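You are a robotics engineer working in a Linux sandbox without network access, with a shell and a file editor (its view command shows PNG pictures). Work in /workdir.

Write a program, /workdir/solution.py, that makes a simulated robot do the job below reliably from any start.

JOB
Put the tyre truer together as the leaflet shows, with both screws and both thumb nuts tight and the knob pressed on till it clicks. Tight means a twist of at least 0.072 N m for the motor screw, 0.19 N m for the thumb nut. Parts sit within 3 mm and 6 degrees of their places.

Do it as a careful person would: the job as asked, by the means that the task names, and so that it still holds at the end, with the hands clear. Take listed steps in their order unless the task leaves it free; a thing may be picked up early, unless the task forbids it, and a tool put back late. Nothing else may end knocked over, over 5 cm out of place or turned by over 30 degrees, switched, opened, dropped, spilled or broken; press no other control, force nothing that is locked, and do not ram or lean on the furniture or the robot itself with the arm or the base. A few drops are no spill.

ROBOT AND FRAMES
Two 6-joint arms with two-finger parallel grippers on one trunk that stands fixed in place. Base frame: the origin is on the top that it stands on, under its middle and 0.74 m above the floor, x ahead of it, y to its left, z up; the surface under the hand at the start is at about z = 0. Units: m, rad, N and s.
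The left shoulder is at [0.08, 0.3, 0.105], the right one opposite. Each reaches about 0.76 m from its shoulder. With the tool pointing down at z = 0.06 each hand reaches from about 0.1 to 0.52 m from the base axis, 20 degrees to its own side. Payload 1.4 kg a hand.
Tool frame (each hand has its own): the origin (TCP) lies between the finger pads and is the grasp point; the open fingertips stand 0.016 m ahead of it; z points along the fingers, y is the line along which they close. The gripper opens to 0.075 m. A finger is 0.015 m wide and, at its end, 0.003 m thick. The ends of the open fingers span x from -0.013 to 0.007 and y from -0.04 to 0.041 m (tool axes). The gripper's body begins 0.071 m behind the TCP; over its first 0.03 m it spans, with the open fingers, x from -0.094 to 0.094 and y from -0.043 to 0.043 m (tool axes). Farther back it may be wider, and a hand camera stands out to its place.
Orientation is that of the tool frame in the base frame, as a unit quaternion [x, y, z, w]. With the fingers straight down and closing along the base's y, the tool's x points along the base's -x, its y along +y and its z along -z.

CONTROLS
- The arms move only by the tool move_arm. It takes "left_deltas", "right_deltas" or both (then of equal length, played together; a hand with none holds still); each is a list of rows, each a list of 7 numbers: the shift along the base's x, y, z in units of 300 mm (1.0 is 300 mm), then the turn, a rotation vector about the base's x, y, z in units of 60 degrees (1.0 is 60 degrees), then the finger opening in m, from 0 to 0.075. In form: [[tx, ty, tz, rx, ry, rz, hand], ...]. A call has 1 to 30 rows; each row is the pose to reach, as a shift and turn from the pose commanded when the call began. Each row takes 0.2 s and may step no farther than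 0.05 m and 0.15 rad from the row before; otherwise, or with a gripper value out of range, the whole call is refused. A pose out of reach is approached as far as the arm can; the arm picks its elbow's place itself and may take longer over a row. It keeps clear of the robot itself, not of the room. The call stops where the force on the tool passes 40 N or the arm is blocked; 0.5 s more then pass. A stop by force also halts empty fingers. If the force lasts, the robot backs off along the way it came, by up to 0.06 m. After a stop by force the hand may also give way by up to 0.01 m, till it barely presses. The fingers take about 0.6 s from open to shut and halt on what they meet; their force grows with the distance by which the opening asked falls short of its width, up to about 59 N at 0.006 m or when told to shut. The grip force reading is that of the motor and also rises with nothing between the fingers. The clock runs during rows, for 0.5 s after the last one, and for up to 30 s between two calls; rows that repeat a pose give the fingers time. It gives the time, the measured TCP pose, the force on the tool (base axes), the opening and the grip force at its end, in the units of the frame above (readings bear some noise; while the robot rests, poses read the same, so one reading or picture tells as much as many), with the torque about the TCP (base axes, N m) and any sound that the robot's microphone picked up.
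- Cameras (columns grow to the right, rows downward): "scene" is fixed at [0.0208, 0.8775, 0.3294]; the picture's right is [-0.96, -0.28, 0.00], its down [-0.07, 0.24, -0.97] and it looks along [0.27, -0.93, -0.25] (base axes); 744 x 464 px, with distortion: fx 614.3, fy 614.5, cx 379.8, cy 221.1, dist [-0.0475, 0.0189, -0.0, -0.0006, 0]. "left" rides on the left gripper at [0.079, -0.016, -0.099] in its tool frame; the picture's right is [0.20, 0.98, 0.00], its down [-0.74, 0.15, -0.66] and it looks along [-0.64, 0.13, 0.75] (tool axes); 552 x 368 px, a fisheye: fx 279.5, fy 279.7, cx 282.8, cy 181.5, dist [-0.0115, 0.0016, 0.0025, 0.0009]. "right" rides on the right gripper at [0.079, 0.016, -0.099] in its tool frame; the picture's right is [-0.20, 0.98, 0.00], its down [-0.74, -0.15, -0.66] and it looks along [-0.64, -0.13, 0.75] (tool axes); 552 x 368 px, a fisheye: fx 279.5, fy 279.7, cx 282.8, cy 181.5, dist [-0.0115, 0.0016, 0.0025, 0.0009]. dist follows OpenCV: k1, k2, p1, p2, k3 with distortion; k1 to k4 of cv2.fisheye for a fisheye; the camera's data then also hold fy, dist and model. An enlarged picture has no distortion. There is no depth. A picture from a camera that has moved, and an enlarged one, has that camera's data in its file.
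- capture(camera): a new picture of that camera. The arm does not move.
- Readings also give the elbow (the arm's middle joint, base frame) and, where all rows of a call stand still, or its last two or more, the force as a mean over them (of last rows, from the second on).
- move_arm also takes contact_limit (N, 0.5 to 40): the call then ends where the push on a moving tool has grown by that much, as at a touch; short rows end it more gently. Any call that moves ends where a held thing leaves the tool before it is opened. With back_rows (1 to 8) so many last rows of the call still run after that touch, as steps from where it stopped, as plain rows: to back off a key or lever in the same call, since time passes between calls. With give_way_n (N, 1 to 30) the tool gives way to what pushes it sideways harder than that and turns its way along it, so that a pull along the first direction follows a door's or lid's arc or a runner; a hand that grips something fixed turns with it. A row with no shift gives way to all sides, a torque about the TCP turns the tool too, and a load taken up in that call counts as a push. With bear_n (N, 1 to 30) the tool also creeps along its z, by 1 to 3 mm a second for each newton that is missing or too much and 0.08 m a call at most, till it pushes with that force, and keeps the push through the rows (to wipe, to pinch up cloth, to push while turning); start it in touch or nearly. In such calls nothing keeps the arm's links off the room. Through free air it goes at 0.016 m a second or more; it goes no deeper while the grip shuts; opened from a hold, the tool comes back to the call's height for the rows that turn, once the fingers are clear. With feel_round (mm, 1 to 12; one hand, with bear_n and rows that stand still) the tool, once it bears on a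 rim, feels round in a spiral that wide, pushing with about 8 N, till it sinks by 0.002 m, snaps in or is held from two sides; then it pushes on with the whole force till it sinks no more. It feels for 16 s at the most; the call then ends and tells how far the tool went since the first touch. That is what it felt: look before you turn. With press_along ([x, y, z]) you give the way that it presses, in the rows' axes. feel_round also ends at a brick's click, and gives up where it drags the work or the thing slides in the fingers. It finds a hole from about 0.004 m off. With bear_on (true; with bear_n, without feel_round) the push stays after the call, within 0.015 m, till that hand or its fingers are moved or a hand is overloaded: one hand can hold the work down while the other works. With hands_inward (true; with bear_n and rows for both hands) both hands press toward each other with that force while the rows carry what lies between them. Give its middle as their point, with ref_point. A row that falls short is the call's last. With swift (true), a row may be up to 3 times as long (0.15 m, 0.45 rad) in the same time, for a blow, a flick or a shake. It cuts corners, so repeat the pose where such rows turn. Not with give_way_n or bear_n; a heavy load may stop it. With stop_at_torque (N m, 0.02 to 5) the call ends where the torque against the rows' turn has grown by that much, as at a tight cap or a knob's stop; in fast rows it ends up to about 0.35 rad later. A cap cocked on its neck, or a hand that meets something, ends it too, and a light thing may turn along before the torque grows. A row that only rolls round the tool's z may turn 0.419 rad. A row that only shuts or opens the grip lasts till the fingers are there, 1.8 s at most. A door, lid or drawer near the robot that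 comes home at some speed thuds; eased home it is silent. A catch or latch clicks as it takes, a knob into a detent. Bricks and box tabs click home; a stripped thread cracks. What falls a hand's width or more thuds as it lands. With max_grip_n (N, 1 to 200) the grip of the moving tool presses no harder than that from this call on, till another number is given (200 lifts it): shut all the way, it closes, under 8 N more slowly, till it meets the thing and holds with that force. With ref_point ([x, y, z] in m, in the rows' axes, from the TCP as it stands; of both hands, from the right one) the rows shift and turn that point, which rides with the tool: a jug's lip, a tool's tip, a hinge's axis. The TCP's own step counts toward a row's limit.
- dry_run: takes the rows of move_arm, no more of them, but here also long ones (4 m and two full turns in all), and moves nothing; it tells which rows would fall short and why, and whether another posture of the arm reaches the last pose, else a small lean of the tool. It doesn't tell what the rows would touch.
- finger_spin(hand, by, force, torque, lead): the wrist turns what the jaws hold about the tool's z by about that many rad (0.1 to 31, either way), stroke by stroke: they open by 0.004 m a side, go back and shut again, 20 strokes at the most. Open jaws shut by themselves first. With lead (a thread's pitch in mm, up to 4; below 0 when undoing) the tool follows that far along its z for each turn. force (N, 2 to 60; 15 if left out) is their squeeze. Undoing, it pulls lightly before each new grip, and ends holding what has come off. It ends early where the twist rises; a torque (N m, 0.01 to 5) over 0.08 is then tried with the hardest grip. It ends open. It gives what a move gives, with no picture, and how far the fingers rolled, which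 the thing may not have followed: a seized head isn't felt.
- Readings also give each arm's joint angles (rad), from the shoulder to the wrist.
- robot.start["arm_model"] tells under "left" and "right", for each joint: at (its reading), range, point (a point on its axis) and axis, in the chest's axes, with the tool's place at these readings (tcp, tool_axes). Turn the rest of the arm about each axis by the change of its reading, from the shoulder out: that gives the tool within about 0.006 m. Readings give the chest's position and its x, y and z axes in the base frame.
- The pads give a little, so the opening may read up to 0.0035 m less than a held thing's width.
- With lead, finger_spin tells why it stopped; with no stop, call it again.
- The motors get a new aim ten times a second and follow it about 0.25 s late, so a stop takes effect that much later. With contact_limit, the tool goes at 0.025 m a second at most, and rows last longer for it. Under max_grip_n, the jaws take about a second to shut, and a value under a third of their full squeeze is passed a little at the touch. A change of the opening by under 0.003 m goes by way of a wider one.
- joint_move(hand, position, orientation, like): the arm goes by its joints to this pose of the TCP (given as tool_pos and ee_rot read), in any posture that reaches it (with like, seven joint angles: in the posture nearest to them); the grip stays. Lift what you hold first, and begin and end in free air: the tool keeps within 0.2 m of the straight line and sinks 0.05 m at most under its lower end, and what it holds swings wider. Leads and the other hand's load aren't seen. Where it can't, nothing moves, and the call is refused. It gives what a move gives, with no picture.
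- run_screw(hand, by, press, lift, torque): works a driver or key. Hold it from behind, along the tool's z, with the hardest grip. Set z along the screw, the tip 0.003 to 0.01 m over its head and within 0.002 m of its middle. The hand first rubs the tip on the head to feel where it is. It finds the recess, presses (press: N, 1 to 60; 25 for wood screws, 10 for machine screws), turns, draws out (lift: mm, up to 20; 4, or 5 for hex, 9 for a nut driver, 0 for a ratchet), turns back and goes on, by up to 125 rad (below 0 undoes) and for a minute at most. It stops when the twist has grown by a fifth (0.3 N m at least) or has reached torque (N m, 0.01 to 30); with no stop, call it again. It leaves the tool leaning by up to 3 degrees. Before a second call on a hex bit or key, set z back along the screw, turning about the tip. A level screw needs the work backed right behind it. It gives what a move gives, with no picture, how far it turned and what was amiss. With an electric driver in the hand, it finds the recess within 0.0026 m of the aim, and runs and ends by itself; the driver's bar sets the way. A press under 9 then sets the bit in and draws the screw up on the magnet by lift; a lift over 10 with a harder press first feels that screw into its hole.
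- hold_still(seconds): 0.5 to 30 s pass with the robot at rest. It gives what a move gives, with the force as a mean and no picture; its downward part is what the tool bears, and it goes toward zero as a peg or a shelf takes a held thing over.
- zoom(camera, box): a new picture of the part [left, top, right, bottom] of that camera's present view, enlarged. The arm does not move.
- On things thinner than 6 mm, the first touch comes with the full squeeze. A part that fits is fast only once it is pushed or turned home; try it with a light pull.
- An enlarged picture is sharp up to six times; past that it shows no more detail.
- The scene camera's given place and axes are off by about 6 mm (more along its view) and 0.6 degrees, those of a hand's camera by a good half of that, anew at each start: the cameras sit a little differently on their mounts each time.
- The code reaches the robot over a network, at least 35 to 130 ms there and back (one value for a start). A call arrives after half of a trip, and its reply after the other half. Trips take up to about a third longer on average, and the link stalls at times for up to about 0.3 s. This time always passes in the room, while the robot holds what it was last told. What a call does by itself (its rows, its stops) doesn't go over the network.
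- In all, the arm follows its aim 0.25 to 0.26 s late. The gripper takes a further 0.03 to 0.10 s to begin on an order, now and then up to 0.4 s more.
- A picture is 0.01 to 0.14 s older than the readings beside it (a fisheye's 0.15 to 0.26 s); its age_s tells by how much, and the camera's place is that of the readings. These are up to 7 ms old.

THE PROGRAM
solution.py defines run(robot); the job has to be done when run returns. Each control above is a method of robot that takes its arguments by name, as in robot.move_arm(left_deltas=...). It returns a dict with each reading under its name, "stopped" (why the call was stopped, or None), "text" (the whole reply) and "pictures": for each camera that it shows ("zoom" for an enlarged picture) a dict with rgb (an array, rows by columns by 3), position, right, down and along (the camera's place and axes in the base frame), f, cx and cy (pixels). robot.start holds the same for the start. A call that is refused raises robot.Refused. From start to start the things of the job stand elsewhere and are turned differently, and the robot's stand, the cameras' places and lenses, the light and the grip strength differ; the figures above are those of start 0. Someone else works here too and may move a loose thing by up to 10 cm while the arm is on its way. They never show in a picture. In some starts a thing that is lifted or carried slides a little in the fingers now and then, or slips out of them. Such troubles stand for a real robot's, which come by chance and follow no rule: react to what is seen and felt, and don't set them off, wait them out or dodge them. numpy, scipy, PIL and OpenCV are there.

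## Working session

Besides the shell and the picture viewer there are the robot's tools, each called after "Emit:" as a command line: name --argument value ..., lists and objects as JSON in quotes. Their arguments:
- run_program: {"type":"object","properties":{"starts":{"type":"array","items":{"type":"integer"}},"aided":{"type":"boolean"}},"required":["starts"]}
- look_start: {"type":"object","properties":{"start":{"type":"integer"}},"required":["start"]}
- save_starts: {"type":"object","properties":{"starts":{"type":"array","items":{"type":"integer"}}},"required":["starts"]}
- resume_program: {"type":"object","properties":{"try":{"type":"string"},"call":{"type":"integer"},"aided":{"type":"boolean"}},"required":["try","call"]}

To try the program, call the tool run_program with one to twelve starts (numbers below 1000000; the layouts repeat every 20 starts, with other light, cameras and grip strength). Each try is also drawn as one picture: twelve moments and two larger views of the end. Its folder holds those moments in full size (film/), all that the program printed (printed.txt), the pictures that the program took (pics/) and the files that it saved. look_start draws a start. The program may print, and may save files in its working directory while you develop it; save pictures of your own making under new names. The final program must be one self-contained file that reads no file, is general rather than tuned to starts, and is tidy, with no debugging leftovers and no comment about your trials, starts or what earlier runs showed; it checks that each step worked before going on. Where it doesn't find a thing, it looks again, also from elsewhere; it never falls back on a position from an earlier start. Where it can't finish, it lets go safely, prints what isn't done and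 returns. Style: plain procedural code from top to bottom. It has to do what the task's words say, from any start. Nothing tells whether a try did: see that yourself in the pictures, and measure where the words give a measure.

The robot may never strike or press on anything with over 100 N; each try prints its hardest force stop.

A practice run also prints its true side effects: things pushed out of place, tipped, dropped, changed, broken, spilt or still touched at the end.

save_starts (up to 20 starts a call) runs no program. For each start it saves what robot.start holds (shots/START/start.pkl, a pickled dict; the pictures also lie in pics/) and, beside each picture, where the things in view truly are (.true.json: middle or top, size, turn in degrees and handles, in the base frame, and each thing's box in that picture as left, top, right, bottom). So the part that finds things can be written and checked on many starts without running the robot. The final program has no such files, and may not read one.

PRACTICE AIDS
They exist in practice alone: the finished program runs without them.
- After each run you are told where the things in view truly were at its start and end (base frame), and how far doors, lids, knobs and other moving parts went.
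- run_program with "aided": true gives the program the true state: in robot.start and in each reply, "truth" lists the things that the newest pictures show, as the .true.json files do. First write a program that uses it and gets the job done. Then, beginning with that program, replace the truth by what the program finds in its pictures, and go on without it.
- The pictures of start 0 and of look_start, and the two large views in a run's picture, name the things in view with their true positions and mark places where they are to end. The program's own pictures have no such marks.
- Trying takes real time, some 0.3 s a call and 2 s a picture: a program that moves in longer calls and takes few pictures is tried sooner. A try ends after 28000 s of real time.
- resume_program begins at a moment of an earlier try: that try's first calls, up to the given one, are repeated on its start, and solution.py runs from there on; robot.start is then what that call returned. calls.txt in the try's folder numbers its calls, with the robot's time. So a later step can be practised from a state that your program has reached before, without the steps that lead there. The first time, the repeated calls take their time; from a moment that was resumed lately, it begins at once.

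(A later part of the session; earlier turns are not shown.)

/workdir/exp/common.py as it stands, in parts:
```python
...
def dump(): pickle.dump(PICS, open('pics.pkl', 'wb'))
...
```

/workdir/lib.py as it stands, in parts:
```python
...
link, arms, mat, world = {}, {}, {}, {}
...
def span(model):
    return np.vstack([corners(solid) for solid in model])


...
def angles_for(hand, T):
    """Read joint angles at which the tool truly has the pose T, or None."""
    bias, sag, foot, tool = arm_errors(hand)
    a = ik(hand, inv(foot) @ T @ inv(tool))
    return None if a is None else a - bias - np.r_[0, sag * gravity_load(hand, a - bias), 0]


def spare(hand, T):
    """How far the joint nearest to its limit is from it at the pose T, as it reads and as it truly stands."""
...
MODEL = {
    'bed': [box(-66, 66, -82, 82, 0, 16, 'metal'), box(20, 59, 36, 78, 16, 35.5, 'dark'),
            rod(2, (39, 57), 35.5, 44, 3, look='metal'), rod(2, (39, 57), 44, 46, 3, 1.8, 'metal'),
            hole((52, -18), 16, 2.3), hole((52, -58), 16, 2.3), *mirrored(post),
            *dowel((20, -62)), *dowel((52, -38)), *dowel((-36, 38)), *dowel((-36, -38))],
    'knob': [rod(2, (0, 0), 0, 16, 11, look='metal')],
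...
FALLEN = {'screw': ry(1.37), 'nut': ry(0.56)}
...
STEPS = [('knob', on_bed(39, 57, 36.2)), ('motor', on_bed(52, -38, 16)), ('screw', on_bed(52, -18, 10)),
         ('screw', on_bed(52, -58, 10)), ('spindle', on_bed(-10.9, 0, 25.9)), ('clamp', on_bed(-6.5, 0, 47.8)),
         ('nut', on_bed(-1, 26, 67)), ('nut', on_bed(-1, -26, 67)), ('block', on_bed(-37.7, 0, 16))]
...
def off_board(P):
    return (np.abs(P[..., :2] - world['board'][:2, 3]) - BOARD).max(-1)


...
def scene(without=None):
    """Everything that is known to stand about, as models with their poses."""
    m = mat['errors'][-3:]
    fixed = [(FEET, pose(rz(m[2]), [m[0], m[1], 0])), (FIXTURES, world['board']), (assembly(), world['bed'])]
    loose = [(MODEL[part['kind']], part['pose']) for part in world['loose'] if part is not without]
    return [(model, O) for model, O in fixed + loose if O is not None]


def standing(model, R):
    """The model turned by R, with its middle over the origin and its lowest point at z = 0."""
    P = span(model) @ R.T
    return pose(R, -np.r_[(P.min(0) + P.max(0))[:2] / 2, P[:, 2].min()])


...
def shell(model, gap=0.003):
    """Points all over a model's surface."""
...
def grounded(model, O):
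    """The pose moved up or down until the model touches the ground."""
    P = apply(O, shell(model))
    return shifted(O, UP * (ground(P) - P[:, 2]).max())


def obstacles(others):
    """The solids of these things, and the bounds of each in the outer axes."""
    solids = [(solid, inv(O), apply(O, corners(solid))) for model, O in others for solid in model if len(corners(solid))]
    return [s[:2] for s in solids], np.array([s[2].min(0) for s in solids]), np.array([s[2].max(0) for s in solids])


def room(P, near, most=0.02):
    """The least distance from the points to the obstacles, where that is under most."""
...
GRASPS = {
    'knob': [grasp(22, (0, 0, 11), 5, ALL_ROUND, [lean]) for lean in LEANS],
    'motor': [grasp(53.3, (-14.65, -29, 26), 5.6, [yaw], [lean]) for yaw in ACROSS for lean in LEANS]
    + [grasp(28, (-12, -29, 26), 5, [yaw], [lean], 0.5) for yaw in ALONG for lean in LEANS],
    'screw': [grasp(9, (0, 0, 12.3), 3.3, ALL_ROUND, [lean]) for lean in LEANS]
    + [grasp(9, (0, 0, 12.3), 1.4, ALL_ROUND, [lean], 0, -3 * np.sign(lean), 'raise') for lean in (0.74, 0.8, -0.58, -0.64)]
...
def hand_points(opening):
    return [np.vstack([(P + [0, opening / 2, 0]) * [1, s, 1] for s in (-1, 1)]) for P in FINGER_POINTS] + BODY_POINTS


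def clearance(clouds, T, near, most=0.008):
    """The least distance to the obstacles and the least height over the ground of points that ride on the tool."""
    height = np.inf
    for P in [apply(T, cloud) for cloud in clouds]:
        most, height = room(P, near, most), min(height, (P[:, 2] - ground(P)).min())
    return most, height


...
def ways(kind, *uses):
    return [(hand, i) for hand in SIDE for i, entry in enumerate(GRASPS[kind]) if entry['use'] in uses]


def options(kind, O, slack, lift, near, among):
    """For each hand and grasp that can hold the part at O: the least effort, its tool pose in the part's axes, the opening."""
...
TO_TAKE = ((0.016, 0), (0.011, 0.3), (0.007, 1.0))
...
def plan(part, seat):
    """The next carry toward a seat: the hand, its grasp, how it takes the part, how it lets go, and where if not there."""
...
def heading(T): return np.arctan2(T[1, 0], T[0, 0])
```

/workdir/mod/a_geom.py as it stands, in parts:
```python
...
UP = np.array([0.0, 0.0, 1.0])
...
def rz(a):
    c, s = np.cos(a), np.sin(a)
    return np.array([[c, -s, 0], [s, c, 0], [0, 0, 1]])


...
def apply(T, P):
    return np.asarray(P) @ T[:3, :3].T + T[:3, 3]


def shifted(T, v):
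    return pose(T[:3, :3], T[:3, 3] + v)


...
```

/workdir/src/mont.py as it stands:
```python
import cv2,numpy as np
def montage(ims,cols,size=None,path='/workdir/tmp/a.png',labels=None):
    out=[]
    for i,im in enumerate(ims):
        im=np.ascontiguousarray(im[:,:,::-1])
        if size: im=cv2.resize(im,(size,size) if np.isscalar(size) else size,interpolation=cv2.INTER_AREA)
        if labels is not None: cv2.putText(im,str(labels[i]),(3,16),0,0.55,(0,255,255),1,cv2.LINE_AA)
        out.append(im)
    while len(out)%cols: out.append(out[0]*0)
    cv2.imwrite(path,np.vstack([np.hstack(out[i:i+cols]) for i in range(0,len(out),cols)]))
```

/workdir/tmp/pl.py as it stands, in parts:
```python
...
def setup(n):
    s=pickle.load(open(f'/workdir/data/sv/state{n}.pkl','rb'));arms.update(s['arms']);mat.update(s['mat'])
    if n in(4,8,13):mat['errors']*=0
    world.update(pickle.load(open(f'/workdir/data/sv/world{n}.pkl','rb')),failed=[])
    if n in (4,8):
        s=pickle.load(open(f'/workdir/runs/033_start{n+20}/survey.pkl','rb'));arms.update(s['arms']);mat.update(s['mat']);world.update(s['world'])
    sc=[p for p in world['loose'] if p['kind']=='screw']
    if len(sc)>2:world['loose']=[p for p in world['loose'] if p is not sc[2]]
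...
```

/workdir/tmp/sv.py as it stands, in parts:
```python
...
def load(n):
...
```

View /workdir/tmp/a.png

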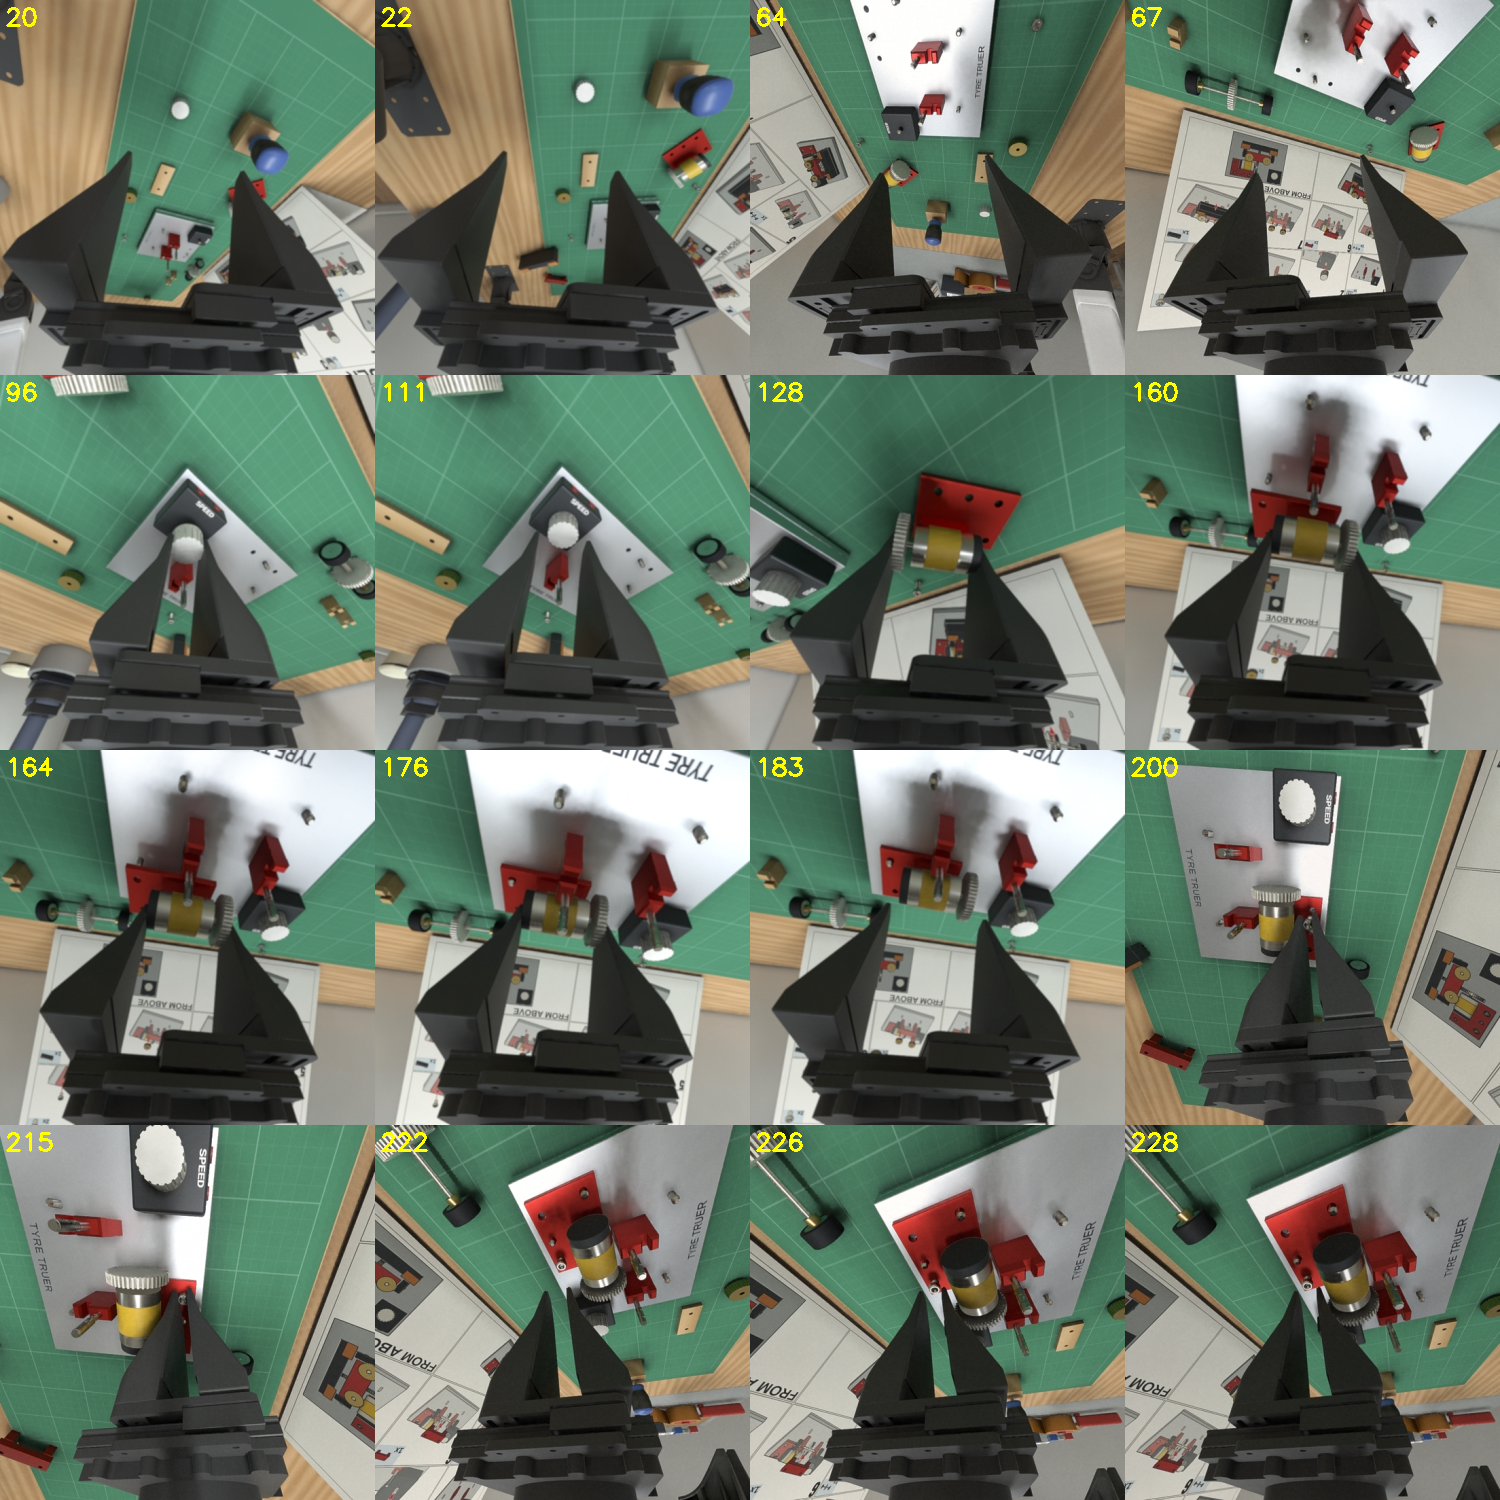

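```bash
cd /workdir; for r in runs/03[3-9]_* runs/04[0-2]_*; do [ -f $r/log.txt ] && { t=$(grep -a "TROUBLE" $r/log.txt | cut -c1-70 | tr '\n' '|' | cut -c1-170); [ -n "$t" ] && echo "$r $t"; }; done; cat tmp/pl.py | head -60; ls data/sv | head -50 | tr '\n' ' '
```

```text
runs/033_start20 431 TROUBLE the motor slipped out of the fingers|2974 TROUBLE the block is not on its pins|3207 TROUBLE no block was found|3476 TROUBLE no block was found|
runs/033_start21 2781 TROUBLE the block is not on its pins|3044 TROUBLE no block was found|3312 TROUBLE no block was found|
runs/033_start22 3330 TROUBLE the block is not on its pins|3599 TROUBLE no block was found|3816 TROUBLE no block was found|
runs/033_start23 2730 TROUBLE the block is not on its pins|2994 TROUBLE no block was found|3230 TROUBLE no block was found|
runs/033_start24 537 TROUBLE the screw is not where it was|1477 TROUBLE no screw was found|1784 TROUBLE no screw was found|2095 TROUBLE no screw was found|
runs/033_start25 1618 TROUBLE the spindle is not on its pins|1924 TROUBLE no spindle was found|2198 TROUBLE no spindle was found|
runs/033_start26 1818 TROUBLE the nut is not where it was|2020 TROUBLE the nut is not on its pins|2539 TROUBLE the nut would not go in|
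runs/033_start27 669 TROUBLE a pose is out of reach|
runs/033_start28 178 TROUBLE the knob is not where it was|2859 TROUBLE the block is not on its pins|3110 TROUBLE no block was found|3382 TROUBLE no block was found|
runs/033_start29 2908 TROUBLE the block is not on its pins|3165 TROUBLE no block was found|3461 TROUBLE no block was found|
runs/033_start30 259 TROUBLE the motor is not where it was|436 TROUBLE the motor slipped out of the fingers|2970 TROUBLE the block is not on its pins|3204 TROUBLE no block was found|3477 
runs/033_start31 2990 TROUBLE the block is not on its pins|3256 TROUBLE no block was found|3526 TROUBLE no block was found|
runs/036_start32 2194 TROUBLE the block is not where it was|
runs/036_start34 192 TROUBLE the knob slipped in the fingers|
runs/036_start37 589 TROUBLE the screw is not on its pins|758 TROUBLE the screw is not on its pins|1047 TROUBLE a screw was not found|1299 TROUBLE a screw was not found|1566 TROUBLE a scr
runs/036_start39 329 TROUBLE the screw is not where it was|
runs/036_start44 196 TROUBLE the bed is not where it was|
runs/036_start47 849 TROUBLE the screw is not on its pins|1106 TROUBLE the screw is not on its pins|1362 TROUBLE a screw was not found|1635 TROUBLE a screw was not found|1912 TROUBLE a sc
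runs/037_start17 330 TROUBLE the motor slipped in the fingers|
runs/037_start8 1096 TROUBLE the screw is not where it was|2686 TROUBLE the nut is not where it was|
runs/037_start9 245 TROUBLE the motor is not where it was|448 TROUBLE the arm was stopped on its way|
runs/038_start10 326 TROUBLE the screw slipped in the fingers|466 TROUBLE the fingers did not grip the screw|668 TROUBLE the screw is not where it was|760 TROUBLE the screw is not where i
runs/038_start11 322 TROUBLE the screw slipped in the fingers|454 TROUBLE the screw is not where it was|813 TROUBLE the screw slipped in the fingers|
runs/038_start12 326 TROUBLE the screw slipped in the fingers|630 TROUBLE the screw slipped in the fingers|
runs/038_start26 2463 TROUBLE the bed is not where it was|
runs/038_start9 376 TROUBLE the screw slipped in the fingers|671 TROUBLE the screw slipped in the fingers|838 TROUBLE the arm was stopped on its way|964 TROUBLE the fingers did not get r
runs/039_start40 533 TROUBLE the bed is not where it was|751 TROUBLE the motor slipped in the fingers|894 TROUBLE the motor is not where it was|3751 TROUBLE the block slipped in the finge
runs/039_start42 1985 TROUBLE the clamp slipped in the fingers|
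runs/039_start43 1257 TROUBLE a pose is out of reach|1257 TROUBLE there is no room to put the screw down|1257 TROUBLE there is no room to put the screw down|1258 TROUBLE there is no room 
runs/039_start48 1159 TROUBLE the screw is not where it was|
runs/039_start49 524 TROUBLE the screw is not where it was|
runs/039_start50 1726 TROUBLE the clamp is not where it was|
runs/039_start51 1532 TROUBLE the spindle is not where it was|2640 TROUBLE the nut slipped in the fingers|
runs/039_start57 215 TROUBLE the knob is not where it was|
runs/039_start67 1342 TROUBLE the screw is not on its pins|1466 TROUBLE the screw is not on its pins|1839 TROUBLE a screw was not found|2250 TROUBLE a screw was not found|2584 TROUBLE a s
runs/040_start55 1377 TROUBLE the nut is not where it was|
runs/040_start77 266 TROUBLE the motor slipped in the fingers|
runs/041_start62 273 TROUBLE the motor slipped in the fingers|2012 TROUBLE the nut slipped in the fingers|
runs/041_start69 177 TROUBLE the knob is not where it was|
runs/041_start70 2581 TROUBLE the block slipped in the fingers|
runs/041_start73 228 TROUBLE the motor is not where it was|
runs/041_start83 1144 TROUBLE the screw is not where it was|
runs/041_start97 2214 TROUBLE the bed is not where it was|
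runs/042_start107 425 TROUBLE the screw is not where it was|
runs/042_start117 318 TROUBLE the motor is not where it was|1831 TROUBLE the clamp slipped in the fingers|1978 TROUBLE the clamp slipped in the fingers|
runs/042_start82 319 TROUBLE the motor is not where it was|
runs/042_start86 171 TROUBLE the knob is not where it was|
from sv import *
def info(h,T): 
    return f'l{np.degrees(np.arccos(-T[2,2])):.0f}'
def setup(n):
    s=pickle.load(open(f'/workdir/data/sv/state{n}.pkl','rb'));arms.update(s['arms']);mat.update(s['mat'])
    if n in(4,8,13):mat['errors']*=0
    world.update(pickle.load(open(f'/workdir/data/sv/world{n}.pkl','rb')),failed=[])
    if n in (4,8):
        s=pickle.load(open(f'/workdir/runs/033_start{n+20}/survey.pkl','rb'));arms.update(s['arms']);mat.update(s['mat']);world.update(s['world'])
    sc=[p for p in world['loose'] if p['kind']=='screw']
    if len(sc)>2:world['loose']=[p for p in world['loose'] if p is not sc[2]]
if __name__=='__main__':
  for n in eval(sys.argv[1]):
    setup(n)
    t0=time.time();line=f'{n:2d}'
    for kind,at in STEPS:
        part=[p for p in world['loose'] if p['kind']==kind][0];seat=world['bed']@at;line+=f' |{kind[:2]}'
        for k in range(3):
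            try:h,i,take,put,S=plan(part,seat)
            except Trouble: line+=f' NONE at {part["pose"][:3,3]}';break
            line+=f' {h[0]}{i} {take[0]:.1f}>{put[0]:.1f}'+(' '+info(h,seat@put[1]) if S is None and kind=='screw' else '')
            if S is None:break
            part['pose']=S
        world['loose']=[p for p in world['loose'] if p is not part]
        if kind in STROKE:
            r=plan_strokes(kind,seat,obstacles(scene()));line+=f' S{r[0][0]}{np.degrees(r[2]):.0f}' if r else ' NO STROKE'
        world['fitted'].append((kind,at))
    print(line,f'{time.time()-t0:.0f}s',flush=True)
0.pkl 1.pkl 10.pkl 11.pkl 12.pkl 13.pkl 14.pkl 15.pkl 16.pkl 17.pkl 18.pkl 19.pkl 2.pkl 3.pkl 4.pkl 5.pkl 6.pkl 7.pkl 8.pkl 9.pkl state0.pkl state1.pkl state10.pkl state11.pkl state12.pkl state13.pkl state14.pkl state15.pkl state16.pkl state17.pkl state18.pkl state19.pkl state2.pkl state3.pkl state4.pkl state5.pkl state6.pkl state7.pkl state8.pkl state9.pkl world0.pkl world1.pkl world10.pkl world11.pkl world12.pkl world13.pkl world14.pkl world15.pkl world16.pkl world17.pkl 
```

```bash
cd /workdir; for r in runs/03[3-9]_* runs/04[0-2]_*; do [ -f $r/log.txt ] && grep -a -H -A14 "TROUBLE the screw is not where" $r/log.txt | grep -a -c . >/dev/null && { echo $r; grep -a "found screw\|TROUBLE\|PLAN screw" $r/log.txt | cut -c1-130; }; done 2>/dev/null | head -90; ls runs/042_start82
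```

```text
runs/033_start24
157 found screw 0.83 (array([251.42,  59.46,   6.  ]), 0, 0)
158 found screw 0.8 (array([349.97,  49.87,   6.  ]), 0, 0)
524 PLAN screw right 0 0.2 1.3 stage False t 218.0
537 TROUBLE the screw is not where it was
680 found screw 0.79 (array([350.04,  49.77,   6.  ]), 0, 0)
681 found screw 0.45 (array([ 548.73, -242.09,   -0.  ]), 1, 42)
789 found screw 0.48 (array([ 547.37, -234.51,   -0.7 ]), 0, 5)
890 found screw 0.51 (array([543.53,  64.78,   2.4 ]), 0, 33)
891 PLAN screw right 0 0.4 1.3 stage False t 441.4
1477 TROUBLE no screw was found
1585 found screw 0.43 (array([ 546.08, -241.43,   -0.21]), 0, 30)
1686 found screw 0.42 (array([ 543.98, -236.73,   -0.11]), 0, 10)
1784 found screw 0.51 (array([539.46,  62.9 ,   6.76]), -1, 35)
1784 TROUBLE no screw was found
1893 found screw 0.46 (array([ 548.89, -242.4 ,    0.3 ]), 0, 43)
1995 found screw 0.43 (array([ 549.1 , -241.52,    1.3 ]), 0, 46)
2095 found screw 0.5 (array([543.91,  66.94,   1.92]), 0, 32)
2095 TROUBLE no screw was found
runs/036_start39
133 found screw 0.82 (array([ 196.88, -102.43,    6.  ]), 0, 0)
133 found screw 0.72 (array([ 140.21, -105.04,    0.  ]), 0, 0)
318 PLAN screw left 0 0.3 1.5 stage False t 152.9
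329 TROUBLE the screw is not where it was
447 found screw 0.74 (array([ 140.13, -105.04,    0.  ]), 0, 0)
448 found screw 0.63 (array([ 235.3 , -166.97,    8.3 ]), -63, 78)
448 PLAN screw right 0 0.0 1.7 stage False t 242.3
1019 PLAN screw right 8 0.7 1.6 stage [ 271.91 -345.35    6.  ] t 514.0
1065 PLAN screw right 0 0.0 1.3 stage False t 550.3
runs/037_start8
179 found screw 0.85 (array([251.34, 134.12,   6.  ]), 0, 0)
180 found screw 0.78 (array([315.42, 345.53,   6.  ]), 0, 0)
389 PLAN screw left 1 0.1 2.5 stage False t 196.6
1082 PLAN screw left 2 0.1 2.5 stage False t 609.6
1096 TROUBLE the screw is not where it was
1196 found screw 0.72 (array([292.87, 286.89,   8.3 ]), -114, 78)
1199 PLAN screw left 10 1.1 1.2 stage [251.07  -7.8    6.  ] t 698.1
1255 PLAN screw right 2 0.1 2.2 stage False t 746.3
2686 TROUBLE the nut is not where it was
runs/038_start10
200 found screw 0.82 (array([318.03, 214.05,   6.  ]), 0, 0)
202 found screw 0.67 (array([464.28, -71.48,   6.  ]), 0, 0)
297 PLAN screw left 0 0.0 1.5 stage False t 144.5
326 TROUBLE the screw slipped in the fingers
431 found screw 0.69 (array([312.99, 215.38,   6.  ]), 0, 0)
435 found screw 0.67 (array([464.25, -71.52,   6.  ]), 0, 0)
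436 PLAN screw left 2 0.1 1.9 stage False t 238.9
466 TROUBLE the fingers did not grip the screw
592 found screw 0.68 (array([464.2 , -71.53,   6.  ]), 0, 0)
600 found screw 0.68 (array([312.32, 215.85,   6.  ]), 0, 0)
602 PLAN screw right 0 0.6 1.6 stage False t 358.7
662 PLAN screw left 1 0.1 2.0 stage False t 411.8
668 TROUBLE the screw is not where it was
750 found screw 0.67 (array([312.33, 215.82,   6.  ]), 0, 0)
751 PLAN screw left 3 0.2 2.5 stage False t 494.8
760 TROUBLE the screw is not where it was
835 found screw 0.69 (array([312.36, 215.82,   6.  ]), 0, 0)
836 PLAN screw left 4 0.2 2.6 stage False t 587.7
864 TROUBLE the fingers did not grip the screw
954 found screw 0.64 (array([319.13, 205.44,   8.3 ]), 123, 78)
956 PLAN screw left 10 3.3 1.2 stage [195.52  85.2    6.  ] t 703.5
1001 TROUBLE the fingers did not grip the screw
1098 found screw 0.71 (array([311.51, 196.83,   8.3 ]), 111, 78)
1105 PLAN screw left 12 0.8 0.3 stage [261.8  253.65   8.3 ] t 818.2
1121 TROUBLE the screw is not where it was
runs/038_start11
200 found screw 0.85 (array([265.36,   8.4 ,   6.  ]), 0, 0)
203 found screw 0.82 (array([383.55, 273.38,   6.  ]), 0, 0)
293 PLAN screw left 0 0.1 1.8 stage False t 136.0
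322 TROUBLE the screw slipped in the fingers
431 found screw 0.81 (array([383.63, 273.36,   6.  ]), 0, 0)
436 found screw 0.72 (array([267.34, -38.53,   8.3 ]), 90, 78)
437 PLAN screw left 2 0.1 2.2 stage False t 232.3
454 TROUBLE the screw is not where it was
590 found screw 0.75 (array([399.38, 227.54,   8.3 ]), -66, 78)
598 found screw 0.72 (array([267.19, -38.49,   8.3 ]), 90, 78)
607 PLAN screw left 11 0.1 0.4 stage [210.91   5.63   8.3 ] t 342.4
656 PLAN screw right 10 1.1 1.2 stage [227.19  11.58   6.  ] t 395.2
698 PLAN screw left 1 0.1 2.3 stage False t 432.9
757 PLAN screw left 10 1.3 1.3 stage [264.69 -25.92   6.  ] t 481.4
790 PLAN screw left 1 0.2 2.0 stage False t 511.7
813 TROUBLE the screw slipped in the fingers
904 found screw 0.72 (array([269.63, -38.91,   8.3 ]), 114, 78)
906 PLAN screw left 10 1.2 1.3 stage [264.69 -25.92   6.  ] t 609.1
974 PLAN screw right 0 0.1 2.2 stage False t 665.2
runs/039_start48
181 found screw 0.82 (array([254.22, 135.28,   6.  ]), 0, 0)
182 found screw 0.74 (array([318.12, 346.47,   6.  ]), 0, 0)
411 PLAN screw left 1 0.1 2.5 stage False t 175.4
1147 PLAN screw left 2 0.1 2.4 stage False t 513.7
calls.txt
film.png
log.txt
printed.txt
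solution.py
step1.pkl
step2.pkl
step3.pkl
step4.pkl
step5.pkl
step6.pkl
step7.pkl
step8.pkl
step9.pkl
survey.pkl
```

```bash
cd /workdir/tmp; cat sv.py | head -20; cat > cov.py <<'EOF'
from pl import *
kinds=sys.argv[2].split(','); N=int(sys.argv[3]); out=[]
for n in eval(sys.argv[1]):
    rng=np.random.default_rng(n); setup(n); t0=time.time(); line=f'{n:2d}'
    for kind,at in STEPS:
        mine=[p for p in world['loose'] if p['kind']==kind]
        if not mine: world['fitted'].append((kind,at)); continue
        part=mine[0];seat=world['bed']@at;home=part['pose']
        if kind in kinds:
            near=obstacles(scene(part)); k=0; tries=0
            while k<N and tries<500:
                tries+=1
                d=rng.uniform(0.04,0.1)*rz(rng.uniform(0,7))[:,0]; yaw=rng.uniform(0,2*np.pi)
                R=rz(yaw)@FALLEN['screw'] if kind=='screw' else rz(rng.uniform(-0.5,0.5))@home[:3,:3]
                c=apply(home,span(MODEL[kind]).mean(0))
                O=grounded(MODEL[kind],shifted(standing(MODEL[kind],R),(c+d)*[1,1,0]))
                P=apply(O,shell(MODEL[kind]))
                if room(P,near)<0.012 or P[:,0].max()>world['board'][0,3]+0.16 or (off_board(P).max()>0 and off_board(P).min()<0): continue
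                k+=1; part['pose']=O; res=''
                for j in range(4):
                    try:h,i,take,put,S=plan(part,seat)
                    except Trouble: res+='X';break
                    res+=f'{h[0]}{i}'
                    if S is None:break
                    part['pose']=S
                out.append((n,kind,len(world['fitted']),O,res))
                line+=' '+res
                if 'X' in res: line+=f'({kind} {O[0,3]:.3f},{O[1,3]:.3f},{np.degrees(heading(O)):.0f} room{room(P,near,0.1)*1e3:.0f})'
        world['loose']=[p for p in world['loose'] if p is not part]
        world['fitted'].append((kind,at))
    print(line,f'{time.time()-t0:.0f}s',flush=True)
print(sum('X' in o[-1] for o in out),'of',len(out))
pickle.dump(out,open(f'cov_{sys.argv[4]}.pkl','wb'))
EOF
(timeout 560 python cov.py 'range(0,20,2)' screw 4 a > cov_a.txt 2>&1 &) ; timeout 560 python cov.py 'range(1,20,2)' screw 4 b > cov_b.txt 2>&1; sleep 15; cat cov_a.txt cov_b.txt
```

```text
import sys;sys.path.insert(0,'/workdir');sys.path.insert(0,'/workdir/src')
from lib import *
import lib,pickle,json,time
from mont import montage
np.set_printoptions(precision=2, suppress=True, linewidth=200)
def load(n):
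    L=pickle.load(open(f'/workdir/data/sv/{n}.pkl','rb'));s=pickle.load(open(f'/workdir/data/sv/state{n}.pkl','rb'))
    arms.update(s['arms']);mat.update(s['mat'])
    for h in SIDE:
        d=np.median([t[0] for t in arms[h]['tips']],0);arms[h]['mount']=shifted(arms[h]['mount'],-d)
    F=finger_solids(OPEN)
    for p in L:
        p['fingers']=F
    world.update(board=pose(p=[*board_centre(L),MAT_Z]),bed=None,fitted=[],loose=[])
    return L
NAMES = {'truer motor': 'motor', 'wheel spindle': 'spindle', 'spindle clamp': 'clamp', 'abrasive block': 'block', 'motor screw': 'screw', 'thumb nut': 'nut', 'speed knob': 'knob', 'truer bed': 'bed','stubby screwdriver':'driver'}
def truth(n):
    T=json.load(open(f'/workdir/shots/{n}/pics/000_scene.true.json'))['things']
    b=np.array([t for t in T if t['name']=='truer work board'][0]['centre'][:2])
    sh=world['board'][:2,3]-b
 0 l11r10l1 l11r10l1 l10l1 l11r10l1 l13l10l0 l12l10l0 l11r10l0 X(screw 0.486,0.061,-126 room23) 42s
 2 l14r10r4 l14r10r4 l13r10r4 l13r10r4 r12r10r0 l12r10r0 l11r10r0 r12r10r0 51s
 4 r8r2 l10r2 r10r2 r12r10r2 l10r0 r12r10r0 l11r10r0 r10r0 25s
 6 l12r10r2 l8r2 l14l8r2 l11r10r2 X(screw 0.187,-0.012,38 room97) l10r0 l12r10r0 l11r10r0 42s
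 8 l10l1 l11l7l1 l10l1 l10l1 l10l0 l13r10r2 l11r10r2 l10l0 34s
10 l11r10r0 l10l0 l12l10l0 r10r0 r14r10r0 r14r10r0 r13r10r0 l14l8r0 47s
12 l8r4 X(screw 0.364,0.324,-37 room20) l10r4 l8r4 l10r0 l8r0 l12r10r0 r10r0 29s
14 l10l2 l12l10l2 l10l2 l8l2 l11r10r0 r10r0 r11r8r0 l14l8r0 41s
 1 l8r0 X(screw 0.214,0.320,152 room81) X(screw 0.184,0.273,-162 room61) l10r0 r8r0 r10r0 r10r0 X(screw 0.131,-0.201,-7 room24) 21s
 3 l11r10r4 l10r4 l13r10r4 l10r4 l12r10r0 l10r0 l11r10r0 l12r10r0 41s
 5 l10l2 X(screw 0.316,0.417,18 room30) l8l2 l12r8l2 l10l0 r13r8l0 X(screw 0.463,-0.014,-139 room15) l14r10l0 35s
 7 X(screw 0.299,0.337,-46 room44) l7l1 l13l10l1 X(screw 0.304,0.237,16 room42) X(screw 0.145,0.181,168 room26) l10r0 l8r0 X(screw 0.179,0.144,72 room77) 21s
 9 r14r8r0 r14r8r0 l10r0 l14l8r0 l10r0 l10r0 l10r0 r10r0 35s
11 l10l2 l11r8l2 l11r8l2 l10l2 r10l0 r12r10l0 l10l0 l10l0 32s
13 l11l8r0 l11l8r0 l11l8r0 l12l7r0 X(screw 0.131,0.139,27 room63) l12l7r0 l10r0 l11l8r0 44s
15 l10r0 X(screw 0.186,0.203,53 room85) X(screw 0.164,0.294,165 room44) l14l8r0 r8r0 r11l10r0 r8r0 r10r0 28s
17 l10l1 l10l1 l10l1 l8l1 r10r0 r11r10r0 r10r0 r10r0 29s
19 r12r7l0 r11r7l0 r8l0 r7l0 X(screw 0.186,-0.060,60 room12) l14l8r0 r8r0 r10r0 38s
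13 of 80
```

```bash
cd /workdir/tmp; cat > cov2.py <<'EOF'
from pl import *
cases=[c for t in 'ab' for c in pickle.load(open(f'cov_{t}.pkl','rb')) if 'X' in c[-1]]
def prepare(n,nf):
    setup(n)
    for kind,at in STEPS[:nf]:
        mine=[p for p in world['loose'] if p['kind']==kind]
        if mine: world['loose']=[p for p in world['loose'] if p is not mine[0]]
        world['fitted'].append((kind,at))
    return [p for p in world['loose'] if p['kind']==STEPS[nf][0]][0]
cases.append((2,'screw',3,grounded(MODEL['screw'],shifted(standing(MODEL['screw'],rz(np.radians(13))@FALLEN['screw']),[0.476,0.014,0])),'X'))
cases.append((2,'screw',3,grounded(MODEL['screw'],shifted(standing(MODEL['screw'],rz(np.radians(193))@FALLEN['screw']),[0.476,0.014,0])),'X'))
if __name__=='__main__':
  for n,kind,nf,O,res in cases:
    part=prepare(n,nf); part['pose']=O; near=obstacles(scene(part))
    takes=options(kind,O,TO_TAKE,0.025,near,ways(kind,'shift','raise'))
    print(n,res,O[:3,3]*1e3,round(np.degrees(heading(O))),{k:round(v[0],1) for k,v in takes.items()})
    if not takes:
        for h,i in ways(kind,'shift'):
            e=GRASPS[kind][i]
            for G in e['poses']:
                T=O@G
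                if abs(T[2,1])<0.1 and T[2,2]<0 and spare(h,T)>-0.3: print('     ',h,i,'spare %.2f %.2f'%(spare(h,T),spare(h,shifted(T,UP*0.025))),'clear',np.array(clearance(hand_points(0.016),T,near))*1e3, angles_for(h,T))
EOF
python cov2.py 2>&1 | cut -c1-170
```

```text
Traceback (most recent call last):
  File "/workdir/tmp/cov2.py", line 2, in <module>
    cases=[c for t in 'ab' for c in pickle.load(open(f'cov_{t}.pkl','rb')) if 'X' in c[-1]]
                                                ~~~~^^^^^^^^^^^^^^^^^^^^^
FileNotFoundError: [Errno 2] No such file or directory: 'cov_a.pkl'
```

```bash
cd /workdir/tmp; sleep 20; tail -4 cov_a.txt; python cov2.py 2>&1 | cut -c1-170
```

```text
14 l10l2 l12l10l2 l10l2 l8l2 l11r10r0 r10r0 r11r8r0 l14l8r0 41s
16 l8r0 l14l8r0 l10r0 X(screw 0.309,0.189,-15 room45) r14l10r0 X(screw 0.488,-0.020,-16 room36) r12r7r0 r8r0 32s
18 l9r4 l14l8r4 l12r7r4 l10r4 r12r10r0 l8r0 l11r10r0 r10r0 38s
5 of 80
Traceback (most recent call last):
  File "/workdir/tmp/cov2.py", line 10, in <module>
    cases.append((2,'screw',3,grounded(MODEL['screw'],shifted(standing(MODEL['screw'],rz(np.radians(13))@FALLEN['screw']),[0.476,0.014,0])),'X'))
                              ~~~~~~~~^^^^^^^^^^^^^^^^^^^^^^^^^^^^^^^^^^^^^^^^^^^^^^^^^^^^^^^^^^^^^^^^^^^^^^^^^^^^^^^^^^^^^^^^^^^^^^^^^^^^^
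  File "/workdir/lib.py", line 989, in grounded
    return shifted(O, UP * (ground(P) - P[:, 2]).max())
                            ~~~~~~^^^
  File "/workdir/lib.py", line 864, in ground
    return MAT_Z if world['board'] is None else np.where(off_board(P) < 0, MAT_Z, 0.0)
                    ~~~~~^^^^^^^^^
KeyError: 'board'
```

```bash
cd /workdir/tmp; sed -i 's/^cases.append((2,.screw.,3,grounded(MODEL\[.screw.\],shifted(standing(MODEL\[.screw.\],rz(np.radians(13))/setup(2)\n&/' cov2.py; python cov2.py 2>&1 | cut -c1-170
```

```text
0 X [485.76  61.08   8.3 ] -126 {}
      left 11 spare 0.08 -0.05 clear [5.57 1.55] [-0.6   1.   -0.81 -0.11 -0.06 -1.55]
      left 12 spare 0.06 -0.10 clear [8.   1.55] [-0.42  1.03 -0.89 -0.09 -0.04  1.41]
      left 13 spare 0.12 -0.01 clear [8.   1.34] [-0.53  0.96 -0.77 -0.15  0.28  1.52]
      left 14 spare -0.05 -1.00 clear [8.   1.34] [-0.48  1.07 -0.97  0.02 -0.37 -1.67]
      right 13 spare 0.11 -1.00 clear [8.   1.34] [ 0.7   1.1  -1.04 -0.35  0.07  0.18]
6 X [186.58 -11.54   2.3 ] 38 {}
      left 11 spare 0.34 0.34 clear [ 8.   -4.45] [-1.04  0.25  0.42 -0.72  0.01  1.72]
      left 12 spare 0.59 0.49 clear [ 8.   -4.45] [-1.3   0.36  0.27 -0.67  0.01 -1.16]
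      left 13 spare 0.67 0.58 clear [ 8.   -2.32] [-1.14  0.27  0.37 -0.75 -0.3  -1.31]
      left 14 spare 0.15 0.15 clear [ 8.   -2.49] [-1.21  0.31  0.32 -0.57  0.32  1.91]
      right 11 spare 0.55 0.46 clear [ 8.   -4.45] [ 1.11  0.44  0.15 -0.62 -0.01 -0.39]
      right 14 spare 0.91 0.81 clear [ 8.   -2.49] [ 1.18  0.19  0.48 -0.98 -0.17 -0.45]
12 X [364.25 323.61   8.3 ] -37 {}
      left 11 spare 0.57 0.47 clear [-17.91   1.55] [-0.04  0.34  0.27 -0.65  0.01 -0.64]
      left 14 spare 0.86 0.76 clear [-17.53   1.34] [ 0.07  0.12  0.54 -0.94 -0.19 -0.72]
16 X [309.01 188.91   8.3 ] -15 {}
      left 11 spare 0.56 0.46 clear [-18.52   1.55] [-0.38  0.3   0.33 -0.59  0.04  0.16]
      left 14 spare 0.81 0.81 clear [-5.64  1.34] [-0.41  0.01  0.65 -0.95  0.09  0.18]
16 X [488.25 -19.88   8.3 ] -16 {}
      right 12 spare -0.17 -0.17 clear [5.6  1.55] [ 0.63  1.02 -0.87 -0.14  0.04  2.23]
      right 14 spare 0.24 0.03 clear [8.   1.34] [ 0.57  1.03 -0.91 -0.33 -0.2  -0.83]
1 X [214.31 319.94   8.3 ] 152 {}
      left 11 spare -0.20 -0.20 clear [-26.66   1.55] [ 0.37 -0.66  1.09 -0.44  0.05  2.26]
      left 12 spare 0.57 0.47 clear [-19.39   1.55] [ 0.01 -0.28  0.91 -0.63  0.04 -0.51]
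      left 13 spare 0.42 0.51 clear [-20.9    1.34] [ 0.21 -0.61  1.06 -0.7  -0.16 -0.7 ]
1 X [184.08 272.53   8.3 ] -162 {}
      left 11 spare -0.15 -0.16 clear [-47.89   1.55] [-0.69 -0.78  1.13 -0.35  0.04 -2.17]
      left 12 spare 0.49 0.42 clear [-38.7    1.55] [-0.14 -0.42  0.99 -0.58  0.04  0.42]
      left 13 spare 0.37 0.45 clear [-39.35   1.34] [-0.38 -0.79  1.11 -0.59  0.23  0.64]
1 X [ 130.98 -201.34    2.3 ] -7 {}
      left 12 spare 0.01 -1.00 clear [-10.01   1.55] [-1.52  1.1  -1.04 -0.1   0.04 -1.77]
      left 14 spare 0.16 -1.00 clear [-6.2   1.34] [-1.45  1.05 -0.96 -0.21  0.34  1.29]
      right 11 spare 0.45 0.45 clear [-1.05  1.55] [ 0.64 -0.41  1.03 -0.61  0.01 -0.75]
      right 12 spare 0.26 0.26 clear [-10.01   1.55] [ 1.24 -0.62  1.12 -0.51  0.01  1.8 ]
      right 13 spare -0.19 -0.19 clear [-10.17   1.34] [ 0.81 -0.42  1.01 -0.4   0.26  2.25]
      right 14 spare 0.37 0.45 clear [-6.2   1.34] [ 0.99 -0.66  1.11 -0.61 -0.27 -1.08]
5 X [316.19 416.64   8.3 ] 18 {}
      left 11 spare 0.58 0.48 clear [-9.34  1.55] [ 0.44  0.31  0.31 -0.65 -0.   -0.1 ]
      left 14 spare 0.84 0.83 clear [-10.01   1.34] [ 0.46  0.02  0.64 -1.01 -0.05 -0.12]
5 X [463.16 -13.87   8.3 ] -139 {}
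      left 11 spare 0.08 -0.10 clear [-6.19  1.55] [-0.78  1.01 -0.85 -0.2  -0.02 -1.63]
      left 13 spare 0.11 -0.14 clear [-2.11  1.34] [-0.7   0.99 -0.84 -0.25  0.3   1.43]
      right 13 spare 0.61 0.52 clear [-2.11  1.34] [ 0.6   0.76 -0.4  -0.65  0.05  0.07]
7 X [299.2  336.87   8.3 ] -46 {}
      left 11 spare 0.63 0.52 clear [-17.24   1.55] [ 0.05  0.11  0.56 -0.73  0.04 -0.71]
      left 12 spare -0.04 -0.04 clear [3.05 1.55] [ 0.38 -0.08  0.74 -0.75  0.04  2.1 ]
      left 13 spare -0.27 -0.27 clear [-11.72   1.34] [ 0.17  0.06  0.58 -0.54  0.3   2.33]
      left 14 spare 0.77 0.67 clear [-5.64  1.34] [ 0.22 -0.07  0.71 -0.88 -0.23 -0.86]
7 X [304.29 236.62   8.3 ] 16 {}
      left 11 spare 0.62 0.52 clear [-13.84   1.55] [-0.1   0.19  0.46 -0.72  0.03  0.51]
      left 14 spare 0.75 0.80 clear [-2.25  1.34] [-0.18 -0.09  0.73 -1.01  0.17  0.57]
7 X [145.18 181.38   2.3 ] 168 {}
      left 11 spare -0.02 -0.02 clear [-35.47   1.55] [-1.32 -0.76  1.14 -0.45  0.04 -1.9 ]
      left 12 spare 0.49 0.49 clear [-26.58   1.55] [-0.75 -0.37  0.99 -0.68  0.02  0.67]
      left 13 spare 0.37 0.47 clear [-26.72   1.34] [-1.01 -0.71  1.11 -0.7   0.25  0.91]
      right 12 spare -0.07 -1.00 clear [-26.58   1.55] [ 1.34  1.17 -1.16 -0.06  0.02 -1.44]
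7 X [179.03 144.19   2.3 ] 72 {}
      left 11 spare 0.14 0.14 clear [ 8.   -4.45] [-0.53 -0.38  0.99 -0.69  0.03  1.92]
      left 12 spare 0.62 0.53 clear [ 8.   -4.45] [-1.03 -0.19  0.86 -0.74  0.03 -0.71]
      left 13 spare 0.51 0.58 clear [ 8.   -4.66] [-0.77 -0.39  0.97 -0.79 -0.25 -0.96]
      left 14 spare -0.20 -0.20 clear [ 8.   -3.94] [-0.85 -0.24  0.87 -0.54  0.3   2.26]
      right 14 spare 0.65 0.55 clear [ 8.   -3.94] [ 1.31  0.78 -0.43 -0.72  0.01  0.06]
13 X [130.73 138.6    2.3 ] 27 {}
      left 11 spare 0.56 0.50 clear [ 8.   -4.45] [-0.85 -0.26  0.92 -0.65  0.    1.31]
      left 12 spare 0.56 0.50 clear [ 8.   -4.45] [-1.34 -0.27  0.92 -0.65  0.   -1.34]
      left 13 spare 0.40 0.40 clear [ 8.   -4.66] [-1.02 -0.29  0.91 -0.59 -0.32 -1.66]
      left 14 spare 0.43 0.43 clear [ 8.   -3.21] [-1.16 -0.3   0.91 -0.6   0.32  1.63]
      right 11 spare 0.25 0.14 clear [ 8.   -4.45] [ 1.32  0.9  -0.62 -0.28 -0.   -0.85]
      right 12 spare -0.08 -0.08 clear [ 8.   -4.45] [ 1.47  0.65 -0.19 -0.46 -0.    2.13]
      right 13 spare -0.21 -0.21 clear [ 8.   -4.66] [ 1.37  0.87 -0.58 -0.08  0.25  2.26]
      right 14 spare 0.59 0.51 clear [ 8.   -3.21] [ 1.41  0.66 -0.22 -0.63 -0.26 -0.92]
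15 X [185.52 203.1    2.3 ] 53 {}
      left 11 spare 0.54 0.49 clear [ 8.   -4.45] [-0.35 -0.31  0.93 -0.64  0.01  1.23]
      left 12 spare 0.51 0.46 clear [ 8.   -4.45] [-0.85 -0.37  0.97 -0.62  0.03 -1.41]
      left 13 spare 0.28 0.28 clear [ 8.   -4.66] [-0.49 -0.36  0.94 -0.54 -0.29 -1.78]
      left 14 spare 0.48 0.44 clear [ 8.   -4.66] [-0.68 -0.35  0.94 -0.6   0.33  1.57]
      right 14 spare 0.21 -0.03 clear [ 8.   -4.66] [ 1.32  1.05 -0.93 -0.44 -0.14 -0.38]
15 X [163.73 294.14   2.3 ] 165 {}
      left 12 spare 0.44 0.39 clear [-53.3    1.55] [-0.14 -0.49  1.03 -0.55  0.02 -0.17]
      left 13 spare 0.32 0.40 clear [-52.53   1.34] [-0.03 -0.96  1.16 -0.53 -0.06 -0.26]
19 X [186.45 -59.57   8.3 ] 60 {}
      left 11 spare -0.14 -0.14 clear [-2.2   1.55] [-1.14  0.34  0.22 -0.64  0.01  2.19]
      left 12 spare 0.45 0.36 clear [0.24 1.55] [-1.31  0.54 -0.07 -0.54  0.02 -0.78]
      left 13 spare 0.75 0.66 clear [-0.97  1.34] [-1.2   0.34  0.21 -0.83 -0.23 -0.86]
      left 14 spare -0.28 -0.28 clear [-1.68  1.34] [-1.26  0.52 -0.06 -0.32  0.25  2.33]
      right 11 spare 0.57 0.48 clear [-2.2   1.55] [ 1.05  0.3   0.31 -0.61  0.01 -0.02]
      right 14 spare 0.83 0.83 clear [-1.68  1.34] [ 1.05  0.01  0.64 -0.98  0.01 -0.02]
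2 X [468.52  11.42   8.3 ] 13 {('left', 14): np.float64(1.5)}
2 X [483.48  16.58   8.3 ] -167 {('left', 13): np.float64(2.3)}
```

```bash
cd /workdir/tmp; (timeout 570 python cov.py 'range(0,20,2)' knob,motor,spindle,clamp,nut,block 3 c > cov_c.txt 2>&1 &) ; timeout 560 python cov.py 'range(1,20,2)' knob,motor,spindle,clamp,nut,block 3 d > cov_d.txt 2>&1; sleep 15; cat cov_c.txt cov_d.txt
```

```text
 0 l0 l0 l0 l1 l1 l1 r0 r0 r0 l25 l25 l25 r0l1 r0l1 r0l1 r3 r3 r3 r0l15 r0l15 l17 9s
 2 l0 l0 l0 l12r1 l7l3 l12r1 r0 r0 r0 r38 r38 r38 l1 l1 l1 r2 r2 r2 l15 l17 r36 7s
 4 r2 r1 l0r0 r11r0 l1r0 l1r0 r0 r0 r0 X(clamp 0.169,-0.341,-121 room17) r7 r7 r2 r2 r2 r0 r0 r0 X(block 0.506,-0.499,70 room69) r35 r35 8s
 6 l2 l2 l0 l2r1 l1r1 l9r1 r0 r0 r0 X(clamp 0.156,-0.262,-98 room28) r8 l19 r2 r2 r2 r0 r0 r0 r0r35 r0r35 r0r35 9s
 8 l0 l0 l0 l2l1 l1 l1 r0 r0 r0 r26 r40 r0l15 l0 l0 l0 r3 r3 r3 r1r38 r1r38 r1r38 8s
10 l0 l0 l0 l1 l1 l1 r0 r0 X(spindle 0.059,-0.093,15 room20) r8 r8 r8 r2 r2 r2 r0 r0 r0 r35 r35 r35 7s
12 l0 l0 l0 r1 r1 r1 r0 r0 r0 r8 r8 l17 r2 r2 r2 r0 r0 r0 r35 r35 r35 7s
14 l0 l0 l0 l15r1 l1 l15r1 l0 r0 r0 r0r38 r0r38 r38 l0 l0 l0 r1 r1 r1 r36 r0r36 r0r36 10s
16 l2 l2 l2 r0 r12r1 r0 r0 r0 r0 r8 r8 r8 r4 r1 r1 r0 r0 r0 r35 r35 r35 8s
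18 l0 l0 l0 r1 r1 r1 r0 r0 r0 r25r38 r8 r8 r3 r3 r3 l3 l3 l3 r35 r35 r35 7s
4 of 210
 1 r0 r0 r0 l0r0 l0r0 r1 r0 r0 r0 r7 r7 r7 r0 r2 r0 r0 r0 r0 r35 r0r35 r35 9s
 3 l0 l0 l0 l7r1 l0r1 l7r1 r0 r0 r0 r0r38 r0r38 r9r38 r2 r2 r2 l3 r2 r2 r35 r35 r35 8s
 5 l0 l0 l0 l0 l0 l0 l0 l0 l0 r38 r38 r38 l0 l0 l0 l0 l0 l0 r36 r36 r36 7s
 7 l0 l0 l0 r1 r7r1 r1 r0 r0 r0 r0r38 r0r38 r14r38 r3 r3 r3 r1 r1 r1 r22 r0r36 r36 8s
 9 l0 l0 l0 r3 r1 r1 r0 r0 r0 r7 r0r7 r0r7 r0 r0 r0 r0 r2 r0 r35 r35 r35 8s
11 l0 l0 l0 l3 l1 l1 r0 r0 r0 r0l1 r0l1 r0l1 r0l0 r0l0 r0l0 l1 l1 l1 r0l15 r38 r38 11s
13 r0 r0 r0 l7r0 l10r0 l2r0 r0 r1r0 r0 r7 r7 r7 r0 r0 r0 r1 X(nut 0.087,0.075,24 room25) r6 r21 r35 r23 14s
15 l0 l0 l0 l7r1 l7r1 l3r1 r0 r0 r0 r8 r8 r8 r2 r2 r1 r0 r0 r0 r35 r35 r35 9s
17 l0 l0 l0 l8l1 l0l1 l1 r0 r0 r0 l1 l1 l1 l0 l0 l0 r2 r2 r2 r0r36 r36 r36 9s
19 l2 l1 l0 l1 l16l1 l7l1 r0 r0 r0 r0r8 r0r8 r0r8 r2 r2 r2 r0 r0 r0 r35 r35 r35 10s
1 of 210
```

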